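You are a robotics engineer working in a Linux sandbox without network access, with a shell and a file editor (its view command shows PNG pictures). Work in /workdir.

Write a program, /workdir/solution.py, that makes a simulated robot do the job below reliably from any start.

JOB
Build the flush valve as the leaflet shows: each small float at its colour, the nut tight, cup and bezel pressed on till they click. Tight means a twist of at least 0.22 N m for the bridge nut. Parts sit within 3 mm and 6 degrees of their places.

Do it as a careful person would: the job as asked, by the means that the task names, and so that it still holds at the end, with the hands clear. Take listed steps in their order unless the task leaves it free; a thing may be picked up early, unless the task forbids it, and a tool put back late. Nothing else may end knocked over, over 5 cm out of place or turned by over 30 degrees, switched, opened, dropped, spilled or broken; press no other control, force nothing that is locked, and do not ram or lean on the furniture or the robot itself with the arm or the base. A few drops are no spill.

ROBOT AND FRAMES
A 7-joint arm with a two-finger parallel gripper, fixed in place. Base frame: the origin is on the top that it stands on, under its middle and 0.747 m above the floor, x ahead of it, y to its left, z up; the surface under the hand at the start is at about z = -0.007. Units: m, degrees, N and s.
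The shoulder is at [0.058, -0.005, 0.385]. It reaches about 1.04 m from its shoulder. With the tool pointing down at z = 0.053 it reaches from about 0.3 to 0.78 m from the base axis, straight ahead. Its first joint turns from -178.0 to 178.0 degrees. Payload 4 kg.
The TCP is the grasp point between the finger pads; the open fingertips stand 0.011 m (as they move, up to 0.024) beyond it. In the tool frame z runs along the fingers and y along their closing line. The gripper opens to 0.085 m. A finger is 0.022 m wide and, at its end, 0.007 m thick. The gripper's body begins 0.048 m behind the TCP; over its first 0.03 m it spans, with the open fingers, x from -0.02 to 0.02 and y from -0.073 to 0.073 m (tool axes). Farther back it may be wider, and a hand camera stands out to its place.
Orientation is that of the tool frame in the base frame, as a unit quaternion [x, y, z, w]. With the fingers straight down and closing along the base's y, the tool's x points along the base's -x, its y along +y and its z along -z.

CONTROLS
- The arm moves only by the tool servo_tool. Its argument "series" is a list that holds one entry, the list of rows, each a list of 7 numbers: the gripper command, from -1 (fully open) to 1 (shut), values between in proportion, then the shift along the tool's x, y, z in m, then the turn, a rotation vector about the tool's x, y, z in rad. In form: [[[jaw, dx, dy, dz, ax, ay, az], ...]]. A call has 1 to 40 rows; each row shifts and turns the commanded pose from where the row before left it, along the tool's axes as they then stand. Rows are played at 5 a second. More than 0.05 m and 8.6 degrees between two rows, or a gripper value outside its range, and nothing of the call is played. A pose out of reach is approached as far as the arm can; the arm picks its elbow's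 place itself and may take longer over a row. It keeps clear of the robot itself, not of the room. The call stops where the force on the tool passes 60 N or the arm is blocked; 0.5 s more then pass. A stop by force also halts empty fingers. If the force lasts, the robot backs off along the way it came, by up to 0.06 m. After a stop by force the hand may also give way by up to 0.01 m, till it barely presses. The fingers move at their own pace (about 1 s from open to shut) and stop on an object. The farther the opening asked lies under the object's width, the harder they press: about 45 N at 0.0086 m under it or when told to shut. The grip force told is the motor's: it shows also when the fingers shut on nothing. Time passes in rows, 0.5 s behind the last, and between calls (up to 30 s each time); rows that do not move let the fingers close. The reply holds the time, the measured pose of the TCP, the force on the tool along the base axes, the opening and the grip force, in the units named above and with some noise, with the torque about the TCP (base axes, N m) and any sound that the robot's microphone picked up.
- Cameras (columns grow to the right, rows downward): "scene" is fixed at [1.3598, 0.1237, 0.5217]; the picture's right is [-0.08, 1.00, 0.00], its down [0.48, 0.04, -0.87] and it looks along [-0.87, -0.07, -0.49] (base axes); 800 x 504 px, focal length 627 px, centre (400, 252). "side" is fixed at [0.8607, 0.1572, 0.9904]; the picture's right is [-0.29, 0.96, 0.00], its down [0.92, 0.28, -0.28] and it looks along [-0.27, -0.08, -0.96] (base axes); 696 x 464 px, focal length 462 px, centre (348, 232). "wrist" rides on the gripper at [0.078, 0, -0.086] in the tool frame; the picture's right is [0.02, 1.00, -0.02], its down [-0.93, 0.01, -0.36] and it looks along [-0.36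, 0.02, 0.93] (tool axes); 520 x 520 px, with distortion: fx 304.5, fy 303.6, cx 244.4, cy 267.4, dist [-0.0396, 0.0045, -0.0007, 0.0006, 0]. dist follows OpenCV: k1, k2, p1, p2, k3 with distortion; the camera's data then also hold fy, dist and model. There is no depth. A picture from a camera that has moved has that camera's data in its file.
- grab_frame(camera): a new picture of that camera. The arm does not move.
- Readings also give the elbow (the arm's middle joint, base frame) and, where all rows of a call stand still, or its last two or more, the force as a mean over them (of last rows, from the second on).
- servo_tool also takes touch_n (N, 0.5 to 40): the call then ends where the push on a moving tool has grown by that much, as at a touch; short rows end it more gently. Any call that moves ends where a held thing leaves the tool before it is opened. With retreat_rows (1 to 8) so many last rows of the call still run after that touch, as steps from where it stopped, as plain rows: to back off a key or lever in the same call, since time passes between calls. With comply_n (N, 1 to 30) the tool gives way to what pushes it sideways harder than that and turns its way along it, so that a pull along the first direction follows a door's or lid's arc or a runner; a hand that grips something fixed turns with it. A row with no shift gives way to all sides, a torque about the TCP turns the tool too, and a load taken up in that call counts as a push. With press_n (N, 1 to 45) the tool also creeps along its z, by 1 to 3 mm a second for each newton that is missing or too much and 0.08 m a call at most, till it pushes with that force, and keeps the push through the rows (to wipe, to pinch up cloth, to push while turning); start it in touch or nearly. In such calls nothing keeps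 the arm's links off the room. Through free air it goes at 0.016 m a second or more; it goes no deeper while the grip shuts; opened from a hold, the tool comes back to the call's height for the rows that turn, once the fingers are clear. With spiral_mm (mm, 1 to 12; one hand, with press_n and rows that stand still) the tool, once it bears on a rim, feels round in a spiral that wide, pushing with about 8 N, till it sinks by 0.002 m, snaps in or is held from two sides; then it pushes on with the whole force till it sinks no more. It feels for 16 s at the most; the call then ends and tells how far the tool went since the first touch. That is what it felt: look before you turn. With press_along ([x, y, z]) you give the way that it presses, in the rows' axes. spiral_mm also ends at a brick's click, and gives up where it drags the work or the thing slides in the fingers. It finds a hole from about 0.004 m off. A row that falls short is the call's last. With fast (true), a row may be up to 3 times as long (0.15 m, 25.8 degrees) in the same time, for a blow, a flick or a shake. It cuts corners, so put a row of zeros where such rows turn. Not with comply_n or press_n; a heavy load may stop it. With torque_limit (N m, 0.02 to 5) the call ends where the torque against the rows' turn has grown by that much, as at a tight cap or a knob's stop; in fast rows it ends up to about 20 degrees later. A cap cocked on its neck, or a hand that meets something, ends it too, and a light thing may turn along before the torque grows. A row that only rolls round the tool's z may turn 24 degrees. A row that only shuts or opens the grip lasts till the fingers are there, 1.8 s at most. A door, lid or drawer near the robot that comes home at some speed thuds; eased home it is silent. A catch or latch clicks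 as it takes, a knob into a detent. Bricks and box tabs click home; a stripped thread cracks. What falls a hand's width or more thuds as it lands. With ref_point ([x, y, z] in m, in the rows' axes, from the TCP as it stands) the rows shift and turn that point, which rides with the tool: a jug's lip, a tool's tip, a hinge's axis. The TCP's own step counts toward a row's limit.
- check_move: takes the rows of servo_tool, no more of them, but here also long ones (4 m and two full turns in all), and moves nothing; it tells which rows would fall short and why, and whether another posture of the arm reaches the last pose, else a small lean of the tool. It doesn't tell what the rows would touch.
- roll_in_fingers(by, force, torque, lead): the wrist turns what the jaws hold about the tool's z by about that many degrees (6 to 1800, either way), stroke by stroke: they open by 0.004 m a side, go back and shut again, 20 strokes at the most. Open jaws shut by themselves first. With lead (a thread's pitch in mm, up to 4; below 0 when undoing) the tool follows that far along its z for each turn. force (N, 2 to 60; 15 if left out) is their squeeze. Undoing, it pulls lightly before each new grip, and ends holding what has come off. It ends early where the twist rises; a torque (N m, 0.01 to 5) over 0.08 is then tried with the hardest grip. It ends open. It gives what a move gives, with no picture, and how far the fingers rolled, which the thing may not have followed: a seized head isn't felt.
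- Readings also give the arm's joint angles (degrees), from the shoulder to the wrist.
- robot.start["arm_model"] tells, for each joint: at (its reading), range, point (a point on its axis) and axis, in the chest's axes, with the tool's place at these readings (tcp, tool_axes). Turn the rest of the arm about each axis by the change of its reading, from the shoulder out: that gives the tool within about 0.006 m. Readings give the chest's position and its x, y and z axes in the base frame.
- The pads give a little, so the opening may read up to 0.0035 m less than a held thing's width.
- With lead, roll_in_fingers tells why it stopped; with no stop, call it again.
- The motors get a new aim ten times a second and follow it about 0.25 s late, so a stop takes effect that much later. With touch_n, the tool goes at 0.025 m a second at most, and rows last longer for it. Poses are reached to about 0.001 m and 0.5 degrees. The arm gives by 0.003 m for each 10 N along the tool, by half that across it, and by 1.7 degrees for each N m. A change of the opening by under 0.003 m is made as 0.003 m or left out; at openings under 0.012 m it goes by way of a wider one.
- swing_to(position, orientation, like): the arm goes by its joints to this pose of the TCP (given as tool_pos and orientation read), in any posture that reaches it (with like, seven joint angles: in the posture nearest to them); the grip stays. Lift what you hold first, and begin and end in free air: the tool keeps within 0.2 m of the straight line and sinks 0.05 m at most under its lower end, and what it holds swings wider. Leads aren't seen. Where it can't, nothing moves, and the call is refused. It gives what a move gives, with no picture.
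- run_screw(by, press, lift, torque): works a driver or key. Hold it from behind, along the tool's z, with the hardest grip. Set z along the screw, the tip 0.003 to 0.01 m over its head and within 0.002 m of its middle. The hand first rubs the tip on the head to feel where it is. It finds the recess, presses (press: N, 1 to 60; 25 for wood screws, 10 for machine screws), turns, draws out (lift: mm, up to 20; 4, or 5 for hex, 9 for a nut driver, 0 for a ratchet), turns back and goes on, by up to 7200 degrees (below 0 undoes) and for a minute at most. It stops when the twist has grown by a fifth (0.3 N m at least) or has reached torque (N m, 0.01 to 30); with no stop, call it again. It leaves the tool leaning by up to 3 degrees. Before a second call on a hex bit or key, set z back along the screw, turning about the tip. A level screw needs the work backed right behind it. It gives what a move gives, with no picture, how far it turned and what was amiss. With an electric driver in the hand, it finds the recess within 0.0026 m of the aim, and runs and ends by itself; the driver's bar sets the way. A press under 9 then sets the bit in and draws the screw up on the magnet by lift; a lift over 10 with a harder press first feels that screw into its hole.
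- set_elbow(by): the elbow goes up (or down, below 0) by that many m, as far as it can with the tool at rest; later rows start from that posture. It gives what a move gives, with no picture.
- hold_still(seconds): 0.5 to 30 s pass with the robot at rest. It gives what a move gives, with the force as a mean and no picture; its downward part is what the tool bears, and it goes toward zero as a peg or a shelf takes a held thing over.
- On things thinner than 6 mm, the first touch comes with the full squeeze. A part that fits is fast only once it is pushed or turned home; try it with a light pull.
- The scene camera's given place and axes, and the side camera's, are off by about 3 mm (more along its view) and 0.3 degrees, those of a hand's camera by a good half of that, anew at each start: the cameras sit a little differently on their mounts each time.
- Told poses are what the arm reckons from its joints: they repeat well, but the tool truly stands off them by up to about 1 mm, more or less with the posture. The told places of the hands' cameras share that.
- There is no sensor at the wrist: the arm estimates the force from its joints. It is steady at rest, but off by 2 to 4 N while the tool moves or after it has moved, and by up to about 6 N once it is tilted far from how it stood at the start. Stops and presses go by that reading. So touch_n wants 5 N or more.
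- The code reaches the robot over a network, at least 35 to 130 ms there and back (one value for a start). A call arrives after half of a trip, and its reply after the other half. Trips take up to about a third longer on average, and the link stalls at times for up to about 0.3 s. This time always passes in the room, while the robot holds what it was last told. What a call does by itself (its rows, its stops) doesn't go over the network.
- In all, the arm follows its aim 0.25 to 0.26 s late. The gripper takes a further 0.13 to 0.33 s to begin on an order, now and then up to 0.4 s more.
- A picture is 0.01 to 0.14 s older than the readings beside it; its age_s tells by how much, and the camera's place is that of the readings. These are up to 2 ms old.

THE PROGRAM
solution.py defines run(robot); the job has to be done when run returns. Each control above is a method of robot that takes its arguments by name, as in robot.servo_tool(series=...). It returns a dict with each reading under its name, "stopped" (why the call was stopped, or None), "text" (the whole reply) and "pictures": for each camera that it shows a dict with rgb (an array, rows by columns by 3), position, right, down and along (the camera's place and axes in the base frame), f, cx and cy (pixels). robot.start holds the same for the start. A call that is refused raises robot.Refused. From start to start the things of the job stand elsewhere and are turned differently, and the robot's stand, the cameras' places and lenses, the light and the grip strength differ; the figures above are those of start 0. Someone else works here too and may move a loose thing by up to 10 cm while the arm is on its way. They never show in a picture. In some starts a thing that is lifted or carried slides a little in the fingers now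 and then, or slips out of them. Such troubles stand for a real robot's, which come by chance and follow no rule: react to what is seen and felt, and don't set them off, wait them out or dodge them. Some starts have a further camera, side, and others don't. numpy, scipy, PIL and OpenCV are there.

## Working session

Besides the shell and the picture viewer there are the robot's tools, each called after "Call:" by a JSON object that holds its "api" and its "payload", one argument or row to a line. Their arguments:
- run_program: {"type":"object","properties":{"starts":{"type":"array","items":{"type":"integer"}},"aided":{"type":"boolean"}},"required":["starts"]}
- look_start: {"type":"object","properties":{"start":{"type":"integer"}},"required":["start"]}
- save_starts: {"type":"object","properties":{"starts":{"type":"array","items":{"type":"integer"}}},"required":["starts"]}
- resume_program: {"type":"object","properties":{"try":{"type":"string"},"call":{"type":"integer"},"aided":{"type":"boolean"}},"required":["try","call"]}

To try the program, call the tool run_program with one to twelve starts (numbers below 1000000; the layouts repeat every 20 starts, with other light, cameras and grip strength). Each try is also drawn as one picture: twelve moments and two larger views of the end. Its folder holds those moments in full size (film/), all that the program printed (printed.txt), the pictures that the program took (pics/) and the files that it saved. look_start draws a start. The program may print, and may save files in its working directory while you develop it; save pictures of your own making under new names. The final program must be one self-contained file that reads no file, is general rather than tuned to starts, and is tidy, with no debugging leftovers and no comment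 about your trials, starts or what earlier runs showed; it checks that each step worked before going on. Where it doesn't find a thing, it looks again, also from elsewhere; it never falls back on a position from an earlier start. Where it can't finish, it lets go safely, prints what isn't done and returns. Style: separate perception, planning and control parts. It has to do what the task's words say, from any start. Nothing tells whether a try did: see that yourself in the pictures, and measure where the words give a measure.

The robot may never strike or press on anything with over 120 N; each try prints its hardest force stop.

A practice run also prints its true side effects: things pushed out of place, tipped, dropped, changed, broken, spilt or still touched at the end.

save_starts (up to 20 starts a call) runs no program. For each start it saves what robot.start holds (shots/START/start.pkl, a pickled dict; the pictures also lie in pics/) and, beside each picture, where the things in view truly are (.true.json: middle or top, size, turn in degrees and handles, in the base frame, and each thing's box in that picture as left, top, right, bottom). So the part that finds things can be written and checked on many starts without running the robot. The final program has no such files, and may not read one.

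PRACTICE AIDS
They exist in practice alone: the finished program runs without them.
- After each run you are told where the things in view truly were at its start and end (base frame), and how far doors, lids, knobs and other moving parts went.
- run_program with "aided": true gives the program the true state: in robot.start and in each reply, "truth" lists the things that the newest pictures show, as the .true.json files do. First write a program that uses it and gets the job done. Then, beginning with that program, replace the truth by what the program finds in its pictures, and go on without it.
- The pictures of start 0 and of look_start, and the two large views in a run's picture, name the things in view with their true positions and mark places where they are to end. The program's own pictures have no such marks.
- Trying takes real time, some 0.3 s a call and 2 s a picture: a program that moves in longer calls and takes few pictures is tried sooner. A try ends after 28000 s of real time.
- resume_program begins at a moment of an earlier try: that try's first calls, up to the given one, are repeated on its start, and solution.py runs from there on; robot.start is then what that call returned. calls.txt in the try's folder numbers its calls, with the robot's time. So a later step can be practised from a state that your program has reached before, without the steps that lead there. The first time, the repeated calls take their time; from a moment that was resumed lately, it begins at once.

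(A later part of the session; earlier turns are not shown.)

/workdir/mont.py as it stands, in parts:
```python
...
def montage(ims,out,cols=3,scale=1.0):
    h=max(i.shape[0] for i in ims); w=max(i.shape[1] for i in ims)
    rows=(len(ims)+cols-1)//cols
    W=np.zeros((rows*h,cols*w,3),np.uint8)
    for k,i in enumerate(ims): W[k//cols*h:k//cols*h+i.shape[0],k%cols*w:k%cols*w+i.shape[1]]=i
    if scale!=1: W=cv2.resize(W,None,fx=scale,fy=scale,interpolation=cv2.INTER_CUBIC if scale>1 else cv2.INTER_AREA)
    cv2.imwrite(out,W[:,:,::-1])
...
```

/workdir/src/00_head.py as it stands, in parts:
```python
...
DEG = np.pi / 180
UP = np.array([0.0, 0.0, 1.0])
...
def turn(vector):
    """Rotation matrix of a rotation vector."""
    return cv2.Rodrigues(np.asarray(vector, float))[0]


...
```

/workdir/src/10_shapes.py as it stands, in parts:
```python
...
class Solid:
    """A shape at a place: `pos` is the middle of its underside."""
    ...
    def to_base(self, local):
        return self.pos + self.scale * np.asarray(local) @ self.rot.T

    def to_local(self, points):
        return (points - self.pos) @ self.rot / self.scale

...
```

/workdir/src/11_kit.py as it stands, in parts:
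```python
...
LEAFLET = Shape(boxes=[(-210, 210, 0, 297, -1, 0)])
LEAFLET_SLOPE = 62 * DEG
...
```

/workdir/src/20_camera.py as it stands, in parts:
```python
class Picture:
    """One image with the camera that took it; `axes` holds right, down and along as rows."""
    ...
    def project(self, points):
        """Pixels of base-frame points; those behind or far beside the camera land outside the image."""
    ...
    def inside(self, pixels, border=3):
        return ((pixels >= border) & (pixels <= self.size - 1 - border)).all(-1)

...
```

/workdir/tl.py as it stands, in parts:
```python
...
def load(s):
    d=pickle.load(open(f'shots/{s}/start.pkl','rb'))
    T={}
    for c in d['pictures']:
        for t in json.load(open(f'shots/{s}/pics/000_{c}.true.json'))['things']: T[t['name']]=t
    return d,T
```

```bash
cd /workdir && cat src/20_camera.py src/22_fit.py src/24_mount.py
```

```text
class Picture:
    """One image with the camera that took it; `axes` holds right, down and along as rows."""

    def __init__(self, data):
        self.rgb = np.asarray(data["rgb"], np.uint8)
        self.eye = np.array(data["position"], float)
        self.axes = np.array([data["right"], data["down"], data["along"]], float)
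        self.focal = np.array([data["f"], data.get("fy", data["f"])], float)
        self.centre = np.array([data["cx"], data["cy"]], float) - PIXEL_SHIFT
        self.lens = np.array(data.get("dist", np.zeros(5)), float)
        self.size = np.array(self.rgb.shape[1::-1])
        self.hand = None
        self.smooth = cv2.GaussianBlur(self.rgb.astype(np.float32), (0, 0), 0.7)

    def project(self, points):
        """Pixels of base-frame points; those behind or far beside the camera land outside the image."""
        local = (points - self.eye) @ self.axes.T
        depth = np.maximum(local[..., 2], 1e-4)
        x, y = local[..., 0] / depth, local[..., 1] / depth
        k1, k2, p1, p2, k3 = self.lens
        xc, yc = np.clip(x, -2, 2), np.clip(y, -2, 2)
        r2 = np.minimum(x * x + y * y, 2.2)
        gain = 1 + r2 * (k1 + r2 * (k2 + r2 * k3))
        u = x * gain + 2 * p1 * xc * yc + p2 * (r2 + 2 * xc * xc)
        v = y * gain + 2 * p2 * xc * yc + p1 * (r2 + 2 * yc * yc)
        return np.clip(np.stack([u, v], -1), -20, 20) * self.focal + self.centre

    def rays(self, pixels):
        """Base-frame directions of the lines of sight through pixels."""
        matrix = np.array([[self.focal[0], 0, self.centre[0]], [0, self.focal[1], self.centre[1]], [0, 0, 1]])
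        flat = cv2.undistortPoints(np.asarray(pixels, float).reshape(-1, 1, 2), matrix, self.lens)[:, 0]
        return np.c_[flat, np.ones(len(flat))] @ self.axes

    def on_level(self, pixels, z):
        """Where the lines of sight through pixels meet the level plane at height z."""
        rays = self.rays(pixels)
        return self.eye + rays * ((z - self.eye[2]) / np.minimum(rays[:, 2:], -0.05))

    def inside(self, pixels, border=3):
        return ((pixels >= border) & (pixels <= self.size - 1 - border)).all(-1)

    def shows(self, points, solids=(), border=3):
        """Which points lie in the image with neither the hand nor one of the solids before them."""
        seen = self.inside(self.project(points), border)
        for solid in ([self.hand] if self.hand else []) + list(solids):
            if seen.any():
                seen[seen] = ~solid.hides(points[seen], self.eye)
        return seen

    def colours(self, pixels):
        return sample(self.smooth, pixels)

    def contrast(self, pixels, normals):
        """Size of the colour step across each pixel along its normal, with the step along the edge taken off."""
        across = self.colours(pixels + normals) - self.colours(pixels - normals)
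        tangents = normals[..., ::-1] * (1, -1)
        along = self.colours(pixels + tangents) - self.colours(pixels - tangents)
        return np.maximum(np.linalg.norm(across, axis=-1) - 1.5 * np.linalg.norm(along, axis=-1), 0)


def sample(image, pixels):
    """Bilinear lookup for any array of pixels."""
    flat = np.asarray(pixels, np.float32).reshape(-1, 2)
    grid = np.zeros((len(flat) // 1024 + 1, 1024, 2), np.float32)
    grid.reshape(-1, 2)[:len(flat)] = flat
    values = cv2.remap(image, grid, None, cv2.INTER_LINEAR, borderMode=cv2.BORDER_REPLICATE)
    return values.reshape(-1, *image.shape[2:])[:len(flat)].reshape(*np.shape(pixels)[:-1], *image.shape[2:])


def image_edges(solid, picture, local, tangents):
    """Pixels of a solid's edge points, the edges' normals there and how many pixels a metre of edge covers."""
    pixels = picture.project(solid.to_base(local))
    along = (picture.project(solid.to_base(local + tangents * 1e-4)) - pixels) / 1e-4
    return pixels, unit(along[:, ::-1] * (1, -1)), np.linalg.norm(along, axis=1)


def visible_edges(solid, picture, others=()):
    """The solid's edge points that the picture shows, with their tangents, pixels, normals and weights.

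    Points that lie so near another edge that the two blur into one get little weight.
    """
    local, tangents, numbers = solid.shape.outline(solid.to_local(picture.eye))
    seen = picture.shows(solid.to_base(local), others)
    local, tangents, numbers = local[seen], tangents[seen], numbers[seen]
    pixels, normals, stretch = image_edges(solid, picture, local, tangents)
    weights = np.ones(len(local))
    if len(local) > 1:
        weights = np.clip(stretch / np.percentile(stretch, 75), 0, 1)
        pairs = cKDTree(pixels).query_pairs(5.0, output_type="ndarray")
        a, b = np.r_[pairs, pairs[:, ::-1]].T
        gap = np.abs(((pixels[a] - pixels[b]) * normals[a]).sum(1))
        crowded = (numbers[a] != numbers[b]) & (np.abs((normals[a] * normals[b]).sum(1)) > 0.9)
        weights[np.unique(a[crowded & (gap > 0.6) & (gap < 2.6)])] *= 0.25
    return local, tangents, pixels, normals, weights


def find_edges(picture, pixels, normals, reach):
    """Offset along each normal to the best nearby colour step, and how clear that step is (0 to 1)."""
    steps = np.arange(-reach - 0.5, reach + 0.6, 0.5)
    spots = pixels[:, None] + steps[:, None] * normals[:, None]
    normal, tangent = normals[:, None], (normals[:, ::-1] * (1, -1))[:, None]
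    change = sum(picture.colours(spots + k * tangent + 0.75 * normal)
                 - picture.colours(spots + k * tangent - 0.75 * normal) for k in (-1, 0, 1))
    size = np.linalg.norm(change, axis=-1) / 3
    left, middle, right = size[:, :-2], size[:, 1:-1], size[:, 2:]
    merit = np.sqrt(middle) * ((middle >= left) & (middle > right)) * np.exp(-0.5 * (steps[1:-1] / reach) ** 2)
    rows, best = np.arange(len(pixels)), merit.argmax(1)
    left, middle, right = left[rows, best], middle[rows, best], right[rows, best]
    offset = steps[1:-1][best] + np.clip(0.25 * (right - left) / np.maximum(2 * middle - left - right, 1e-6), -0.3, 0.3)
    return offset, np.clip((middle - 4) / 14, 0, 1) * (merit[rows, best] > 0)


@dataclass
class Fit:
    values: np.ndarray
    spread: np.ndarray
    support: float
    shown: float


def fit_edges(place, spread, pictures, others=(), reaches=(4, 3, 2, 1.5)):
    """Fits place(values, picture) -> Solid to the pictures' edges, from zeros with the given prior spread.

    `support` is the share of the visible outline that lies on an edge, `shown` how much outline was visible.
    """
    spread = np.asarray(spread, float)
    values, identity = np.zeros(len(spread)), np.eye(len(spread))
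    result = Fit(values, spread, 0.0, 0.0)
    for reach in reaches:
        found = []
        for picture in pictures:
            local, _, pixels, normals, weights = visible_edges(place(values * spread, picture), picture, others)
            if len(local) > 5:
                nudged = [picture.project(place((values + 0.01 * e) * spread, picture).to_base(local)) for e in identity]
                slopes = np.stack([((n - pixels) * normals).sum(1) / 0.01 for n in nudged], 1)
                found.append((slopes, weights, *find_edges(picture, pixels, normals, reach)))
        if not found:
            return Fit(values * spread, spread, 0.0, 0.0)
        slopes, weights, offsets, clearness = (np.concatenate(column) for column in zip(*found))
        step = np.zeros(len(spread))
        for softness in reach * np.array([1.0, 0.6, 0.4, 0.3, 0.3]):
            trust = weights * clearness / (1 + ((offsets - slopes @ step) / softness) ** 2) ** 2
            normal = slopes.T @ (slopes * trust[:, None]) + identity
            step = np.linalg.solve(normal, slopes.T @ (trust * offsets) - values)
        values = values + step
        on_edge = (np.abs(offsets - slopes @ step) < 0.9) * np.minimum(3 * clearness, 1)
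        result = Fit(values * spread, np.sqrt(np.diag(np.linalg.inv(normal))) * spread,
                     float(weights @ on_edge / weights.sum()), float(weights.sum()))
    return result


def edge_scores(solid, picture, shifts, others=()):
    """How well the solid's outline lies on the picture's edges (0 to 1) for each of many small shifts."""
    local, _, _, normals, weights = visible_edges(solid, picture, others)
    if len(local) < 10:
        return np.zeros(len(shifts))
    keep = slice(None, None, 1 + len(local) // 200)
    pixels = picture.project(solid.to_base(local[keep]) + np.asarray(shifts)[:, None])
    contrast = picture.contrast(pixels, normals[keep]) * picture.inside(pixels)
    return contrast / (contrast + 15) @ weights[keep] / weights[keep].sum()


def grid(reach, step, first=(1, 0, 0), second=(0, 1, 0)):
    """Shifts that fill a disc in the plane of two directions."""
    ticks = np.arange(-int(reach / step), int(reach / step) + 1) * step
    a, b = (g.ravel() for g in np.meshgrid(ticks, ticks))
    keep = np.hypot(a, b) <= reach + 1e-9
    return np.outer(a[keep], first) + np.outer(b[keep], second)


class CameraMount:
    """Where the hand's camera truly sits, found from how it sees the open finger pads."""

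    def __init__(self, data, tool_pos, tool_rot):
        picture = Picture(data)
        self.told_eye = tool_rot.T @ (picture.eye - tool_pos)
        self.told_axes = picture.axes @ tool_rot
        self.eye, self.axes = self.told_eye, self.told_axes
        self.samples, self.blank = [], picture

    def refine(self, data, opening):
        """Adds a picture taken with the fingers fully open. Returns whether the pads were found in it."""
        picture = Picture(data)
        picture.eye, picture.axes = self.told_eye, self.told_axes
        pads = Solid(pad_outline(opening), np.zeros(3))
        sideways = grid(4 * MM, 0.4 * MM, *picture.axes[:2])
        shifts = np.vstack([sideways + picture.axes[2] * depth for depth in np.arange(-8.4, 8.5, 0.7) * MM])
        pads = pads.moved(shifts[edge_scores(pads, picture, shifts).argmax()])
        fit = fit_edges(lambda v, _: pads.moved(v[:3], v[3:]), [3 * MM] * 3 + [0.2 * DEG] * 3, [picture],
                        reaches=(2, 1.5, 1.5))
        if fit.support < 0.75:
            return False
        self.samples.append(np.r_[pads.pos + fit.values[:3], fit.values[3:]])
        shift, spin = np.split(np.median(self.samples, 0), 2)
        self.eye, self.axes = turn(spin).T @ (self.told_eye - shift), self.told_axes @ turn(spin)
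        return True

    def picture(self, data, opening):
        """The picture with its camera corrected, and with the hand that covers part of it."""
        picture = Picture(data)
        tool_rot = turn(turn_vector(picture.axes.T @ self.told_axes))
        tool_pos = picture.eye - tool_rot @ self.told_eye
        picture.eye, picture.axes = tool_pos + tool_rot @ self.eye, self.axes @ tool_rot.T
        picture.hand = Solid(Shape(boxes=finger_boxes(opening)), tool_pos, tool_rot)
        return picture

    def would_show(self, points, tool_pos, tool_rot, fingers):
        """Which points a picture from that tool pose would show clear of the fingers and of its border."""
        picture = copy.copy(self.blank)
        picture.eye, picture.axes = tool_pos + tool_rot @ self.eye, self.axes @ tool_rot.T
        picture.hand = Solid(fingers, tool_pos, tool_rot)
        return picture.shows(points, border=15)
```

```bash
cd /workdir && cat src/30_kinematics.py src/32_space.py src/34_views.py src/40_arm.py e4.py dv.py tl.py mont.py
```

```text
# ======================================================================================================
# Planning
# ======================================================================================================

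def tool_frame(heading, tilt=0.0):
    """Fingers down with the camera toward the heading; a tilt leans the fingertips that way too."""
    return turn(UP * heading) @ turn((0, -tilt, 0)) @ np.diag([1.0, -1.0, -1.0])


def turns_about(axis, angles):
    cross = np.cross(np.eye(3), axis)
    return np.eye(3) + np.sin(angles)[:, None, None] * cross + (1 - np.cos(angles))[:, None, None] * (cross @ cross)


class Kinematics:
    """The arm's joints, for many postures at once."""

    def __init__(self, start):
        model = start["arm_model"]
        chest, frame = np.array(start["chest position"]), np.array(start["chest axes"])
        self.limits = np.radians(model["range"])
        self.points, self.axes = chest + np.array(model["point"]) @ frame, unit(np.array(model["axis"]) @ frame)
        self.tcp = chest + np.array(model["tcp"]) @ frame
        self.tool = turn(turn_vector((np.array(model["tool_axes"]) @ frame).T))
        self.tcp, self.tool, self.points, self.axes = (a[0] for a in self.forward(-np.radians([model["at"]])))
        self.upper_arm, self.forearm = np.diff(self.points[[1, 3, 5], 2])
        self.wrist = self.tool.T @ (self.points[5] - self.tcp)

    def forward(self, joints):
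        """TCP, tool axes, and each joint's point and axis."""
        rot, shift = np.tile(np.eye(3), (len(joints), 1, 1)), np.zeros((len(joints), 3))
        points, axes = [], []
        for point, axis, angles in zip(self.points, self.axes, np.transpose(joints)):
            points.append(rot @ point + shift)
            axes.append(rot @ axis)
            rot = rot @ turns_about(axis, angles)
            shift = points[-1] - rot @ point
        return rot @ self.tcp + shift, rot @ self.tool, np.stack(points, 1), np.stack(axes, 1)

    def follow(self, joints, pos, rot, rounds=8):
        """The postures that the smallest joint motions lead to at the given poses, and which of them get there."""
        for _ in range(rounds):
            tcp, tool, points, axes = self.forward(joints)
            miss = np.c_[pos - tcp, 0.3 * turn_vector(rot @ tool.transpose(0, 2, 1))]
            if np.abs(miss).max() < 0.3 * MM:
                break
            slopes = np.concatenate([np.cross(axes, tcp[:, None] - points), 0.3 * axes], 2)
            pull = np.linalg.solve(slopes.transpose(0, 2, 1) @ slopes + 1e-4 * np.eye(6), miss[..., None])
            step = (slopes @ pull)[..., 0]
            joints = joints + step / np.maximum(1, np.abs(step).max(1, keepdims=True) / 0.4)
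        return joints, np.abs(miss).max(1) < MM

    def postures(self, pos, rot):
        """Elbow-up postures for N poses: 2N rows, with the wrist bent one way and then the other."""
        span = pos + rot @ self.wrist - self.points[1]
        a, b = self.upper_arm, self.forearm
        length = np.clip(np.linalg.norm(span, axis=1), a - b + 0.01, a + b - 0.002)
        joints = np.zeros((len(pos), 7))
        joints[:, 0] = np.arctan2(span[:, 1], span[:, 0])
        joints[:, 1] = (np.arctan2(np.hypot(span[:, 0], span[:, 1]), span[:, 2])
                        - np.arccos((a * a + length ** 2 - b * b) / (2 * a * length)))
        joints[:, 3] = np.pi - np.arccos((a * a + b * b - length ** 2) / (2 * a * b))
        basis = np.stack([np.cross(self.axes[5], self.axes[4]), self.axes[5], self.axes[4]], 1)
        rest = basis.T @ self.tool @ self.forward(joints)[1].transpose(0, 2, 1) @ rot @ self.tool.T @ basis
        roll, bend = np.arctan2(rest[:, 1, 2], rest[:, 0, 2]), np.arccos(np.clip(rest[:, 2, 2], -1, 1))
        spin = np.arctan2(rest[:, 1, 0] - rest[:, 0, 1], rest[:, 0, 0] + rest[:, 1, 1]) - roll
        joints[:, 4:] = np.c_[roll, bend, spin * np.sign(self.axes[4] @ self.axes[6])]
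        flipped = joints * (1, 1, 1, 1, 1, -1, 1) + (0, 0, 0, 0, np.pi, 0, np.pi)
        return self.follow(wrap(np.r_[joints, flipped]), np.r_[pos, pos], np.r_[rot, rot], 5)

    def slack(self, joints):
        """How far each posture is from its nearest joint limit, or from a straight elbow."""
        room = np.minimum(joints - self.limits[:, 0], self.limits[:, 1] - joints)
        room[:, [4, 6]] = room[:, [4, 6]] / 3 - 2 * DEG
        return np.minimum(room.min(1), (joints[:, 3] - 16 * DEG) / 2)

    def forearm_points(self, joints):
        points = self.forward(joints)[2]
        share = np.linspace(0, 1, 7)[:, None]
        return points[:, None, 3] + share * (points[:, None, 5] - points[:, None, 3])


def fill_with_balls(shape):
    """Balls (x, y, z, radius) that fill a shape's boxes, with bare points on their corners."""
    balls = []
    for box in shape.boxes:
        radius = (box[:, 1] - box[:, 0]).min() / 2
        ticks = [np.linspace(low + radius, high - radius, int(np.ceil((high - low - 2 * radius) / radius / 1.6 - 1e-6)) + 1)
                 for low, high in box]
        for spots, size in ((ticks, radius), (box, 0.0)):
            balls += [(*centre, size) for centre in np.stack(np.meshgrid(*spots), -1).reshape(-1, 3)]
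    return np.array(balls).reshape(-1, 4)


def hand_balls(opening, held=None):
    """The hand, the wrist and what the fingers hold, as balls in the tool frame."""
    balls = [fill_with_balls(Shape(boxes=HAND_BOXES + finger_boxes(opening))),
             [(0, 0, -z, 0.042 if z < 0.26 else 0.055) for z in np.arange(0.115, 0.33, 0.025)]]
    if held is not None:
        balls.append([(*held.middle, np.hypot(held.radius, held.height / 2))])
    return np.vstack(balls)


@dataclass
class Obstacle:
    solid: Solid
    margin: float


def clearances(centres, radii, obstacles):
    """For each set of balls (first axis), the least room beyond the obstacles' margins."""
    room = np.full(centres.shape[:-1], 0.05)
    radii = np.broadcast_to(radii, room.shape)
    for obstacle in obstacles:
        solid = obstacle.solid
        near = np.linalg.norm(centres - solid.pos, axis=-1) - radii < solid.scale * solid.shape.extent + obstacle.margin + 0.03
        if near.any():
            room[near] = np.minimum(room[near], solid.distance(centres[near]) - radii[near] - obstacle.margin)
    return room.reshape(len(room), -1).min(1)


def balls_at(balls, pos, rot):
    """The balls' centres with the tool at each pose."""
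    return pos[..., None, :] + balls[:, :3] @ np.swapaxes(rot, -1, -2)


@dataclass
class Reach:
    """Places that the TCP visits in turn with one orientation, and the posture that it starts them in."""
    path: np.ndarray
    rot: np.ndarray
    cost: float = 0.0
    joints: np.ndarray = None
    grasp: object = None


class Space:
    """Tells where the arm can be without touching the things of the workplace."""

    FOREARM_RADIUS = 0.05

    def __init__(self, kinematics, place):
        self.kinematics, self.place = kinematics, place

    def room(self, pos, rot, balls, obstacles):
        centres = balls_at(balls, pos, rot)
        lowest = (centres[..., 2] - balls[:, 3]).reshape(len(centres), -1).min(1)
        return np.where(lowest < self.place.table_z, -1.0, clearances(centres, balls[:, 3], obstacles))

    def rank(self, reaches, joints_now, balls, obstacles):
        """The reaches that are clear and within the joints' ranges, cheapest first, each with its posture."""
        if not reaches:
            return []
        paths, rots = np.array([r.path for r in reaches]), np.array([r.rot for r in reaches])
        room = self.room(paths, rots[:, None], balls, obstacles)
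        clear = np.flatnonzero(room > 0)
        if not len(clear):
            return []
        first, fine = self.kinematics.postures(paths[clear, 0], rots[clear])
        index, joints = np.r_[clear, clear], first
        slack, effort = self.kinematics.slack(first), np.zeros(len(first))
        for stage in range(paths.shape[1]):
            moved, arrived = self.kinematics.follow(joints, paths[index, stage], rots[index])
            effort, joints = effort + np.abs(moved - joints).max(1), moved
            slack = np.minimum(slack, self.kinematics.slack(joints))
            fine &= arrived & (clearances(self.kinematics.forearm_points(joints), self.FOREARM_RADIUS, obstacles) > 0)
        cost = (np.array([reaches[i].cost for i in index]) + 6 * np.exp(-room[index] / (4 * MM))
                + 4 * np.exp(-np.maximum(slack, 0) / (6 * DEG)) + 0.5 * effort + 0.4 * np.abs(first - joints_now).max(1))
        return [Reach(paths[index[k]], rots[index[k]], cost[k], first[k], reaches[index[k]].grasp)
                for k in np.argsort(cost) if fine[k] and slack[k] > 1.5 * DEG]

    def is_free(self, postures, balls, obstacles):
        """Whether a run of postures never comes nearer to anything than is safe, or than its ends already are."""
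        pos, rot, _, _ = self.kinematics.forward(postures)
        room = np.minimum(self.room(pos, rot, balls, obstacles),
                          clearances(self.kinematics.forearm_points(postures), self.FOREARM_RADIUS, obstacles))
        from_ends = [room[end] + 0.1 * np.linalg.norm(pos - pos[end], axis=1) - 4 * MM for end in (0, -1)]
        return bool((room >= np.minimum(0.02, np.minimum(*from_ends))).all())

    def raised(self, joints, level):
        """Postures that take the tool up to a level, drawing it in where the arm is too short; None if none do."""
        pos, rot, _, _ = self.kinematics.forward(joints[None])
        outward = unit(pos[0] * (1, 1, 0))
        for pull in (0.0, -0.04, -0.09, 0.05):
            shift = UP * max(level - pos[0, 2], 0) + pull * outward
            run, fine = [joints], True
            for share in np.linspace(0, 1, 2 + int(np.linalg.norm(shift) / 0.025))[1:]:
                posture, arrived = self.kinematics.follow(run[-1][None], pos + share * shift, rot)
                run.append(posture[0])
                fine = fine and arrived[0]
            slack = self.kinematics.slack(np.array(run))
            if fine and slack.min() >= min(DEG, slack[0] - DEG):
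                return np.array(run)
        return None

    def route(self, start, goal, balls):
        """The lowest clear way between two postures: up, across by the joints and down. Gives the upper ends."""
        obstacles = self.place.obstacles()
        for level in self.place.table_z + np.array([0.0, 0.14, 0.19, 0.24, 0.29, 0.35, 0.42, 0.5]):
            up, down = self.raised(start, level), self.raised(goal, level)
            if up is None or down is None:
                continue
            across = np.linspace(up[-1], down[-1], 8 + int(np.abs(up[-1] - down[-1]).max() / (3 * DEG)))
            if self.is_free(np.r_[up, across, down[::-1]], balls, obstacles):
                return up[-1], down[-1]
        return None

    def swing_stops(self, start, goal):
        """Postures that split a joint move into pieces whose tool paths are nearly straight."""
        pos = self.kinematics.forward(np.linspace(start, goal, 13))[0]
        bulge = np.linalg.norm(pos - np.linspace(pos[0], pos[-1], 13), axis=1).max()
        if bulge < 0.14 and pos[:, 2].min() > min(pos[0, 2], pos[-1, 2]) - 0.03:
            return [goal]
        half = (start + goal) / 2
        return self.swing_stops(start, half) + self.swing_stops(half, goal)


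HEADINGS = np.arange(0, 360, 15) * DEG


def plan_views(space, mount, joints_now, eye, points):
    """Ways to hold the camera at `eye` so that it shows the points, best first."""
    fingers, reaches = Shape(boxes=finger_boxes(FULL_OPENING)), []
    aim, best_ray = unit(np.mean(points, 0) - eye), unit(mount.axes[2] - 0.2 * mount.axes[1])
    for heading in HEADINGS:
        for tilt in np.arange(-20, 71, 10) * DEG:
            rot = tool_frame(heading, tilt)
            pos, off_axis = eye - rot @ mount.eye, np.arccos(min(aim @ rot @ best_ray, 1))
            if off_axis < 25 * DEG:
                missed = 1 - mount.would_show(points, pos, rot, fingers).mean()
                reaches.append(Reach(pos[None], rot, 10 * missed + 2 * off_axis))
    return space.rank(reaches, joints_now, hand_balls(FULL_OPENING) + (0, 0, 0, 0.01), space.place.obstacles())


# ======================================================================================================
# Control
# ======================================================================================================

class StepFailed(Exception):
    """A step did not work out."""


class Arm:
    """The robot's controls in the base frame. `pos` and `rot` are measured, `aim_pos` and `aim_rot` commanded."""

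    MAX_ROWS = 40

    def __init__(self, robot):
        self.robot, self.jaw = robot, -1.0
        self.read(robot.start)
        self.aim_pos, self.aim_rot = self.pos, self.rot

    def read(self, reply):
        self.reply = reply
        self.pos, self.rot = np.array(reply["tool_pos"], float), Rotation.from_quat(reply["orientation"]).as_matrix()
        self.joints, self.force = np.radians(reply["joint angles"]), np.array(reply["force"], float)
        self.opening, self.squeeze = reply["gripper_width"], reply["finger_force"]

    def call(self, control, **arguments):
        """Runs a control. Where it ended the move by itself, the next one starts from where the tool is."""
        self.read(getattr(self.robot, control)(**arguments))
        ended_early = self.reply["stopped"] or "commanded pose is now" in self.reply["text"]
        if ended_early or "press_n" in arguments or control == "roll_in_fingers":
            self.aim_pos, self.aim_rot = self.pos, self.rot
        return self.reply

    def play(self, rows, **options):
        return self.call("servo_tool", series=[[[self.jaw, *map(float, row)] for row in rows]], **options)

    def move(self, pos, rot=None, step=0.03, rest=1, **options):
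        """Moves the tool in a straight line, `step` a row. Returns whether it went without being stopped."""
        rot = self.aim_rot if rot is None else rot
        shift, spin = pos - self.aim_pos, turn_vector(self.aim_rot.T @ rot)
        count = int(np.clip(np.ceil(max(np.linalg.norm(shift) / step, np.linalg.norm(spin) / (6 * DEG))),
                            1, self.MAX_ROWS - rest))
        rows = [[*(shift @ self.aim_rot @ turn(spin * k / count) / count), *(spin / count)] for k in range(count)]
        self.aim_pos, self.aim_rot = np.array(pos, float), rot
        return not self.play(rows + [[0] * 6] * rest, **options)["stopped"]

    def grip(self, opening):
        self.jaw = float(np.clip(1 - 2 * opening / FULL_OPENING, -1, 1))
        self.play([[0] * 6])

    def swing(self, pos, rot, joints):
        """Goes to a pose by the joints. Returns whether it got there."""
        try:
            self.call("swing_to", position=pos.tolist(), orientation=Rotation.from_matrix(rot).as_quat().tolist(),
                      like=np.degrees(joints).tolist())
        except self.robot.Refused:
            return False
        if not self.reply["stopped"]:
            self.aim_pos, self.aim_rot = pos, rot
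        return not self.reply["stopped"]

    def frame(self, camera):
        return self.robot.grab_frame(camera=camera)["pictures"][camera]

import pickle,time
class Place:
    table_z=-0.005
    obs=[Obstacle(Solid(ROBOT_STAND,np.zeros(3)),0.02)]
    def obstacles(s): return s.obs
def run(robot):
    A=Arm(robot); K=Kinematics(robot.start); pl=Place(); S=Space(K,pl); T={t['name']:t for t in robot.start['truth']}
    M=CameraMount(robot.start['pictures']['wrist'],A.pos,A.rot); M.refine(robot.start['pictures']['wrist'],A.opening); log=[]
    def view(eye,pts,tag):
        t=time.time(); R=plan_views(S,M,A.joints,np.array(eye),np.array(pts))
        if not R: print('no view',tag,eye); return
        r=R[0]; ro=S.route(A.joints,r.joints,hand_balls(FULL_OPENING)); t=time.time()-t
        if ro is None: print('no route',tag); return
        p=K.forward(np.array(ro))[0]
        if np.linalg.norm(p[0]-A.pos)>0.008: A.move(p[0])
        for q in S.swing_stops(A.joints,ro[1]):
            p,R_,_,_=K.forward(q[None])
            if not A.swing(p[0],R_[0],q): print('swing failed')
        A.move(r.path[0],r.rot)
        rep=robot.grab_frame(camera='wrist'); T.update({t['name']:t for t in rep['truth']}); log.append((tag,rep['pictures']['wrist'],A.opening,dict(T)))
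        if np.abs(A.joints-r.joints).max()>0.15: print(tag,'posture off',np.degrees(r.joints).round(),np.degrees(A.joints).round())
    A.move(np.r_[A.pos[:2],0.42])
    for b in np.array([-60,-30,0,30,60])*DEG*(1 if A.pos[1]<0 else -1):
        u=np.array([np.cos(b),np.sin(b),0]); view(0.52*u+0.55*UP,[0.62*u],'over')
    def sol(n,sh): t=T[n]; return Solid(sh,np.array([*t['centre'][:2],t['foot_top_z'][0]]),turn(UP*t['yaw']*DEG))
    B=sol('flush valve body',BODY); pl.obs=pl.obs+[Obstacle(B,0.01)]
    if 'flush valve leaflet' in T:
        L=sol('flush valve leaflet',LEAFLET); L=Solid(LEAFLET,L.to_base([0,-.0965,.002]),L.rot@turn([LEAFLET_SLOPE,0,0])); pl.obs.append(Obstacle(L,0.02))
    else: print('no leaflet')
    for sg in (1,-1): view(B.to_base([0,sg*0.12,0.33]),B.to_base([[x,y,z] for x in (-.08,.08) for y,z in ((-.06,0),(.06,0),(0,.17))]),'body')
    for n in ('float tray','button tray'):
        if n not in T: print('no',n); continue
        t=sol(n,BODY)
        for sg in (1,-1): view(t.to_base([0,sg*0.06,0.29]),t.to_base([[x,y,0] for x in (-.1,0,.1) for y in (-.14,0,.14)]),n)
    pickle.dump((robot.start,log),open('log.pkl','wb'))
import glob,pickle,mont
from tl import *
for _f in sorted(glob.glob('/workdir/src/*.py')): exec(compile(open(_f).read(),_f,'exec'))
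def overlay(P,solids,c=None,r=60,out=400,others=(),gamma=1.0):
    if c is None: c=P.project(solids[0].middle)
    c=np.array(c,float); k=out/(2*r)
    M=np.array([[k,0,out/2-c[0]*k],[0,k,out/2-c[1]*k]])
    im=cv2.warpAffine(P.rgb,M,(out,out),flags=cv2.INTER_CUBIC)
    if gamma!=1: im=(255*(im/255)**gamma).astype(np.uint8)
    for s in solids:
        _,_,px,n,w=visible_edges(s,P,others)
        for u,ww in zip(px,w):
            cv2.circle(im,tuple(np.round((M@np.r_[u,1])*16).astype(int)),14,(255,0,255) if ww>0.3 else (0,255,255),-1,cv2.LINE_AA,4)
    return im
import json,pickle,numpy as np
np.set_printoptions(precision=4,suppress=True,linewidth=200)
def load(s):
    d=pickle.load(open(f'shots/{s}/start.pkl','rb'))
    T={}
    for c in d['pictures']:
        for t in json.load(open(f'shots/{s}/pics/000_{c}.true.json'))['things']: T[t['name']]=t
    return d,T
import sys,cv2,numpy as np
def montage(ims,out,cols=3,scale=1.0):
    h=max(i.shape[0] for i in ims); w=max(i.shape[1] for i in ims)
    rows=(len(ims)+cols-1)//cols
    W=np.zeros((rows*h,cols*w,3),np.uint8)
    for k,i in enumerate(ims): W[k//cols*h:k//cols*h+i.shape[0],k%cols*w:k%cols*w+i.shape[1]]=i
    if scale!=1: W=cv2.resize(W,None,fx=scale,fy=scale,interpolation=cv2.INTER_CUBIC if scale>1 else cv2.INTER_AREA)
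    cv2.imwrite(out,W[:,:,::-1])
if __name__=='__main__':
    ims=[]
    for f in sys.argv[3:]:
        i=np.ascontiguousarray(cv2.imread(f)[:,:,::-1]); cv2.putText(i,f.split('/')[-1][:-4],(4,14),0,0.5,(255,255,0),1); ims.append(i)
    montage(ims,'v/a.png',int(sys.argv[1]),float(sys.argv[2]))
```

View /workdir/start0/pics/000_scene.png

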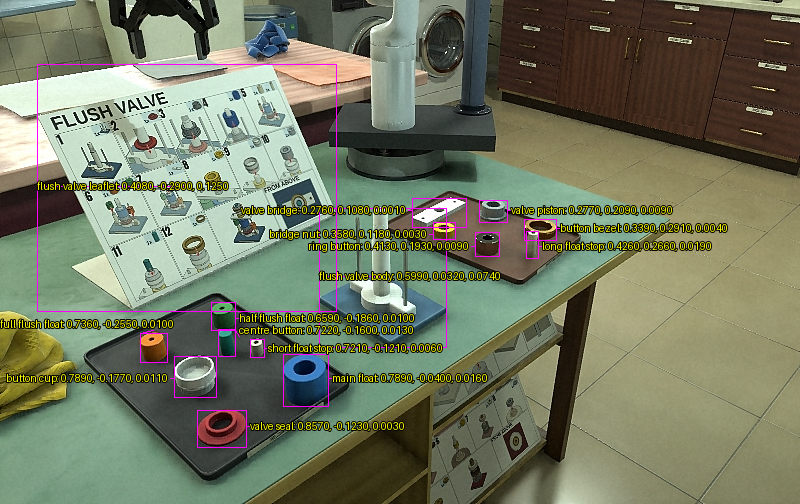

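```bash
cd /workdir && ls runs/005_start20 runs/005_start20/pics && python3 mont.py 4 0.75 runs/005_start20/pics/*wrist*.png && python3 -c "
import json
d=json.load(open('shots/0/pics/000_scene.true.json'))
for t in d['things']: print(t)
"
```

```text
runs/005_start20:
calls.txt
film
film.png
log.pkl
pics
printed.txt
solution.py

runs/005_start20/pics:
000_scene.json
000_scene.png
000_side.json
000_side.png
000_wrist.json
000_wrist.png
005_wrist.json
005_wrist.png
008_wrist.json
008_wrist.png
012_wrist.json
012_wrist.png
015_wrist.json
015_wrist.png
019_wrist.json
019_wrist.png
023_wrist.json
023_wrist.png
028_wrist.json
028_wrist.png
033_wrist.json
033_wrist.png
037_wrist.json
037_wrist.png
042_wrist.json
042_wrist.png
045_wrist.json
045_wrist.png
{'name': 'flush valve body', 'centre': [0.599, 0.032, 0.074], 'size': [0.155, 0.116, 0.163], 'yaw': -130.0, 'tilt': 0, 'foot_top_z': [-0.007, 0.155], 'box': [319, 208, 446, 347]}
{'name': 'valve seal', 'centre': [0.857, -0.123, 0.003], 'size': [0.054, 0.054, 0.013], 'yaw': 142.0, 'tilt': 0, 'foot_top_z': [-0.004, 0.009], 'box': [197, 410, 246, 447]}
{'name': 'valve piston', 'centre': [0.277, 0.209, 0.009], 'size': [0.052, 0.052, 0.025], 'yaw': -69.0, 'tilt': 0, 'foot_top_z': [-0.004, 0.022], 'box': [479, 200, 507, 222]}
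{'name': 'main float', 'centre': [0.789, -0.04, 0.016], 'size': [0.05, 0.05, 0.039], 'yaw': 149.0, 'tilt': 0, 'foot_top_z': [-0.004, 0.035], 'box': [283, 354, 328, 406]}
{'name': 'long float stop', 'centre': [0.426, 0.266, 0.019], 'size': [0.016, 0.016, 0.045], 'yaw': 138.0, 'tilt': 0, 'foot_top_z': [-0.004, 0.041], 'box': [526, 231, 538, 258]}
{'name': 'half flush float', 'centre': [0.659, -0.186, 0.01], 'size': [0.029, 0.029, 0.027], 'yaw': -45.0, 'tilt': 0, 'foot_top_z': [-0.004, 0.024], 'box': [211, 302, 235, 330]}
{'name': 'short float stop', 'centre': [0.721, -0.121, 0.006], 'size': [0.016, 0.016, 0.019], 'yaw': 167.0, 'tilt': 0, 'foot_top_z': [-0.004, 0.016], 'box': [250, 339, 264, 357]}
{'name': 'full flush float', 'centre': [0.736, -0.255, 0.01], 'size': [0.029, 0.029, 0.027], 'yaw': 147.0, 'tilt': 0, 'foot_top_z': [-0.004, 0.024], 'box': [140, 333, 167, 362]}
{'name': 'valve bridge', 'centre': [0.276, 0.108, 0.001], 'size': [0.12, 0.037, 0.009], 'yaw': -37.0, 'tilt': 0, 'foot_top_z': [-0.004, 0.005], 'box': [412, 198, 466, 227]}
{'name': 'ring button', 'centre': [0.413, 0.193, 0.009], 'size': [0.039, 0.039, 0.025], 'yaw': 120.0, 'tilt': 0, 'foot_top_z': [-0.004, 0.022], 'box': [475, 232, 499, 256]}
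{'name': 'centre button', 'centre': [0.722, -0.16, 0.013], 'size': [0.017, 0.017, 0.033], 'yaw': -21.0, 'tilt': 0, 'foot_top_z': [-0.004, 0.029], 'box': [218, 329, 235, 356]}
{'name': 'bridge nut', 'centre': [0.358, 0.118, 0.003], 'size': [0.039, 0.039, 0.014], 'yaw': -59.0, 'tilt': 0, 'foot_top_z': [-0.004, 0.01], 'box': [433, 222, 455, 239]}
{'name': 'button cup', 'centre': [0.789, -0.177, 0.011], 'size': [0.047, 0.047, 0.029], 'yaw': 69.0, 'tilt': 0, 'foot_top_z': [-0.004, 0.026], 'box': [174, 356, 216, 397]}
{'name': 'button bezel', 'centre': [0.339, 0.291, 0.004], 'size': [0.055, 0.055, 0.015], 'yaw': -25.0, 'tilt': 0, 'foot_top_z': [-0.004, 0.011], 'box': [524, 219, 556, 240]}
{'name': 'flush valve leaflet', 'centre': [0.408, -0.29, 0.125], 'size': [0.42, 0.193, 0.265], 'yaw': 145.0, 'tilt': 0, 'foot_top_z': [-0.007, 0.258], 'box': [37, 64, 336, 311]}
```

View /workdir/v/a.png

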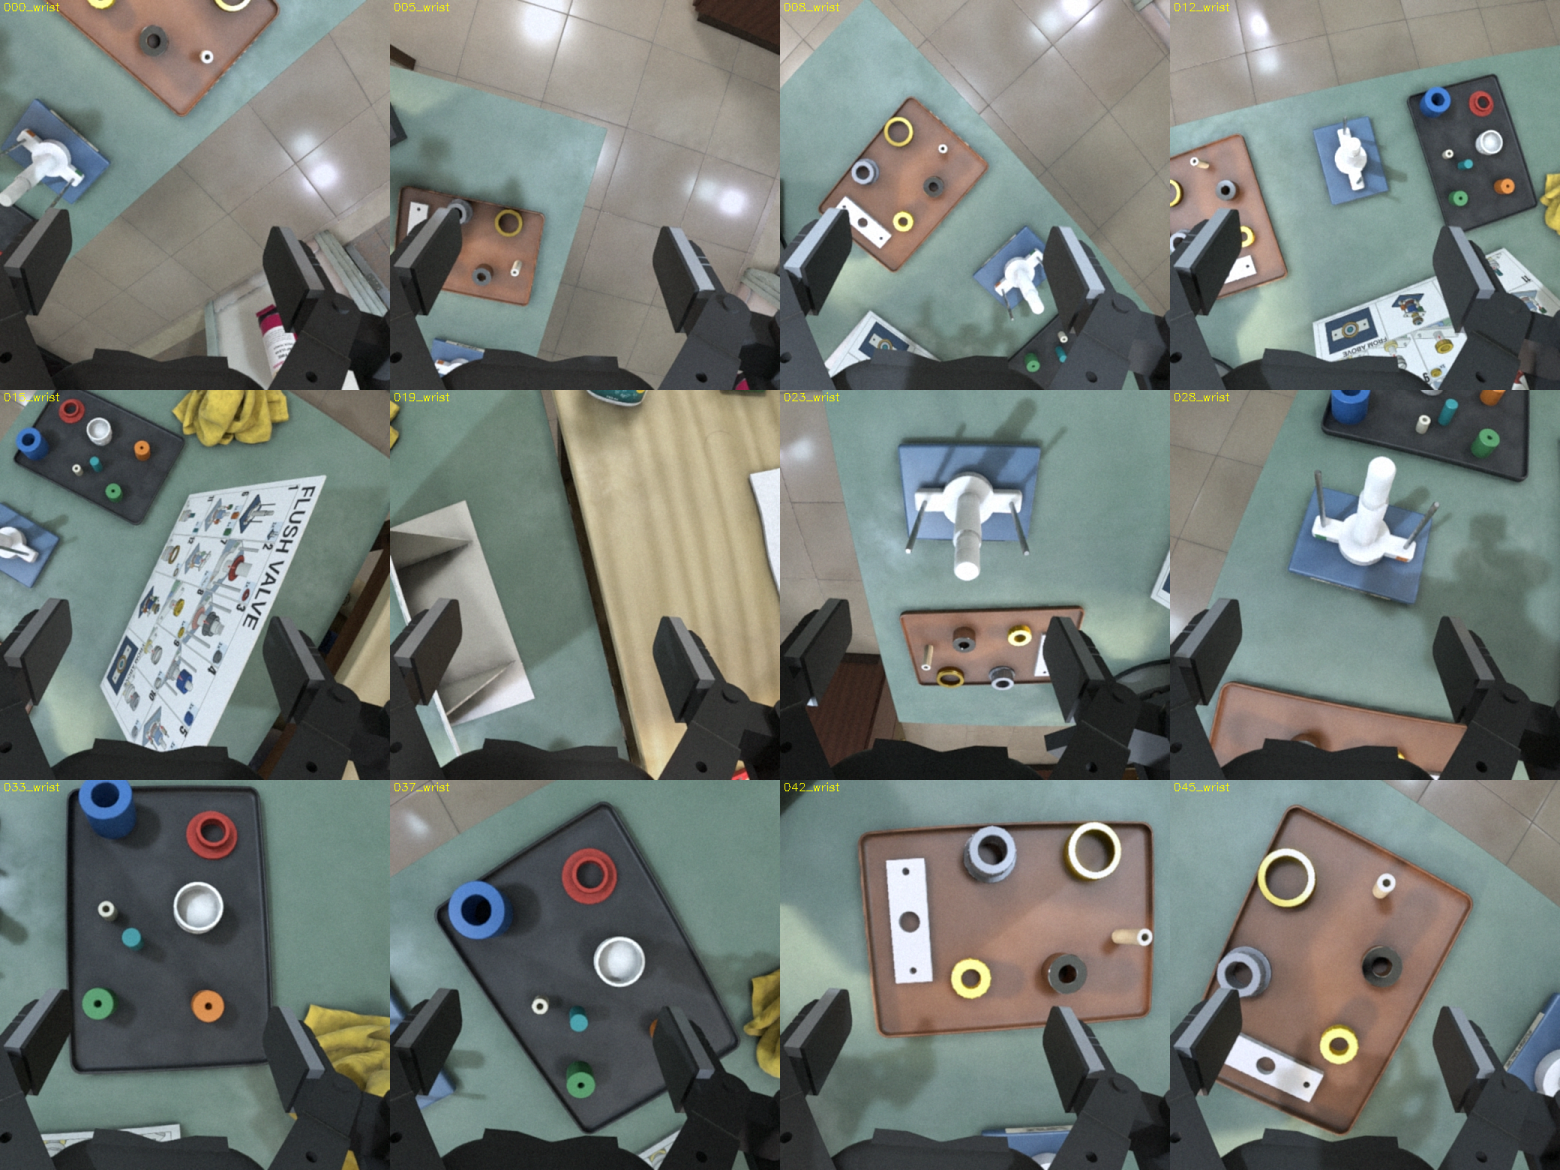

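```bash
cd /workdir && ls v runs && cat c3.py | head -40; cat runs/005_start20/calls.txt | head -20
```

```text
runs:
002_start0
003_start9
004_start1
005_start20
005_start21
005_start22
005_start23
005_start24
005_start25
005_start26
005_start27
005_start28
005_start29

v:
a.png
b.png
sc0.png
sc1.png
sc2.png
sc3.png
from dv import *
ims=[]
for s in range(20):
    d,T=load(s)
    for n in ['float tray','button tray']:
        if n in T: print(s,n,T[n]['size'],T[n]['foot_top_z'],round(T['flush valve body']['size'][0]/.16,3))
for s in [0,2,7,8,13,1]:
    d,T=load(s)
    for c in ['side' if s in (0,2,8) else 'scene']:
        P=Picture(d['pictures'][c]); t=T['flush valve leaflet']; R=turn(UP*t['yaw']*DEG)
        L=Solid(Shape(lines=[((-210,0,0),(210,0,0)),((-210,0,297),(210,0,297)),((-210,0,0),(-210,0,297)),((210,0,0),(210,0,297))]),np.array([*t['centre'][:2],t['foot_top_z'][0]])+R@[0,-.0965,0.002],R@turn([-28*DEG,0,0]))
        B=Solid(Shape(boxes=[(-130,130,-130,210,60,95)],tubes=[(60,0,0,50,95,390),(0,0,0,120,0,60),(-30,160,0,30,95,600)]),np.zeros(3))
        ims.append(overlay(P,[L,B],P.project((L.pos+[0,0,.25])/2),220,520))
mont.montage(ims,'v/a.png',3)
1 1.6 s servo_tool
2 4.4 s swing_to
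3 5.4 s servo_tool
4 5.5 s grab_frame
5 7.7 s swing_to
6 8.6 s servo_tool
7 8.7 s grab_frame
8 11.1 s swing_to
9 12.1 s servo_tool
10 12.1 s grab_frame
11 14.3 s swing_to
12 15.3 s servo_tool
13 15.3 s grab_frame
14 18.0 s swing_to
15 18.9 s servo_tool
16 19.0 s grab_frame
17 22.6 s swing_to
18 23.6 s servo_tool
19 23.6 s grab_frame
20 27.3 s swing_to
```

```bash
cd /workdir && cat > c4.py <<'E'
from dv import *
# rectified leaflets from the wrist views
ims=[]
for s in range(20,30):
    st,log=pickle.load(open(f'runs/005_start{s}/log.pkl','rb'))
    T=log[-1][3]
    if 'flush valve leaflet' not in T: print(s,'none'); continue
    t=T['flush valve leaflet']; R=turn(UP*t['yaw']*DEG)
    L=Solid(LEAFLET,np.array([*t['centre'][:2],t['foot_top_z'][0]])+R@[0,-.0965,.002],R@turn([LEAFLET_SLOPE,0,0]))
    xs,ys=np.meshgrid(np.linspace(-.21,.21,840),np.linspace(.297,0,594))
    pts=L.to_base(np.stack([xs,ys,0*xs],-1))
    best=None
    for d in [l[1] for l in log]+list(st['pictures'].values()):
        P=Picture(d)
        if L.to_local(P.eye)[2]<0.02: continue
        px=P.project(pts); ins=P.inside(px).mean()
        a=cv2.contourArea(px[[0,0,-1,-1],[0,-1,-1,0]].astype(np.float32))
        sc=ins**4*min(a,1e5)
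        if best is None or sc>best[0]: best=(sc,cv2.remap(P.rgb,px.astype(np.float32),None,cv2.INTER_CUBIC))
    print(s,best[0]); ims.append((best[0],best[1]))
ims.sort(key=lambda a:-a[0])
mont.montage([i[1] for i in ims[:4]],'v/a.png',2)
E
python3 c4.py
```

```text
20 53185.485507987636
21 57859.13429206068
22 37288.10426765797
23 64732.758688810136
24 41357.76876426395
25 43679.72455764655
26 45862.84096925988
27 68872.30456852808
28 40692.32857137357
29 54334.60775730465
```

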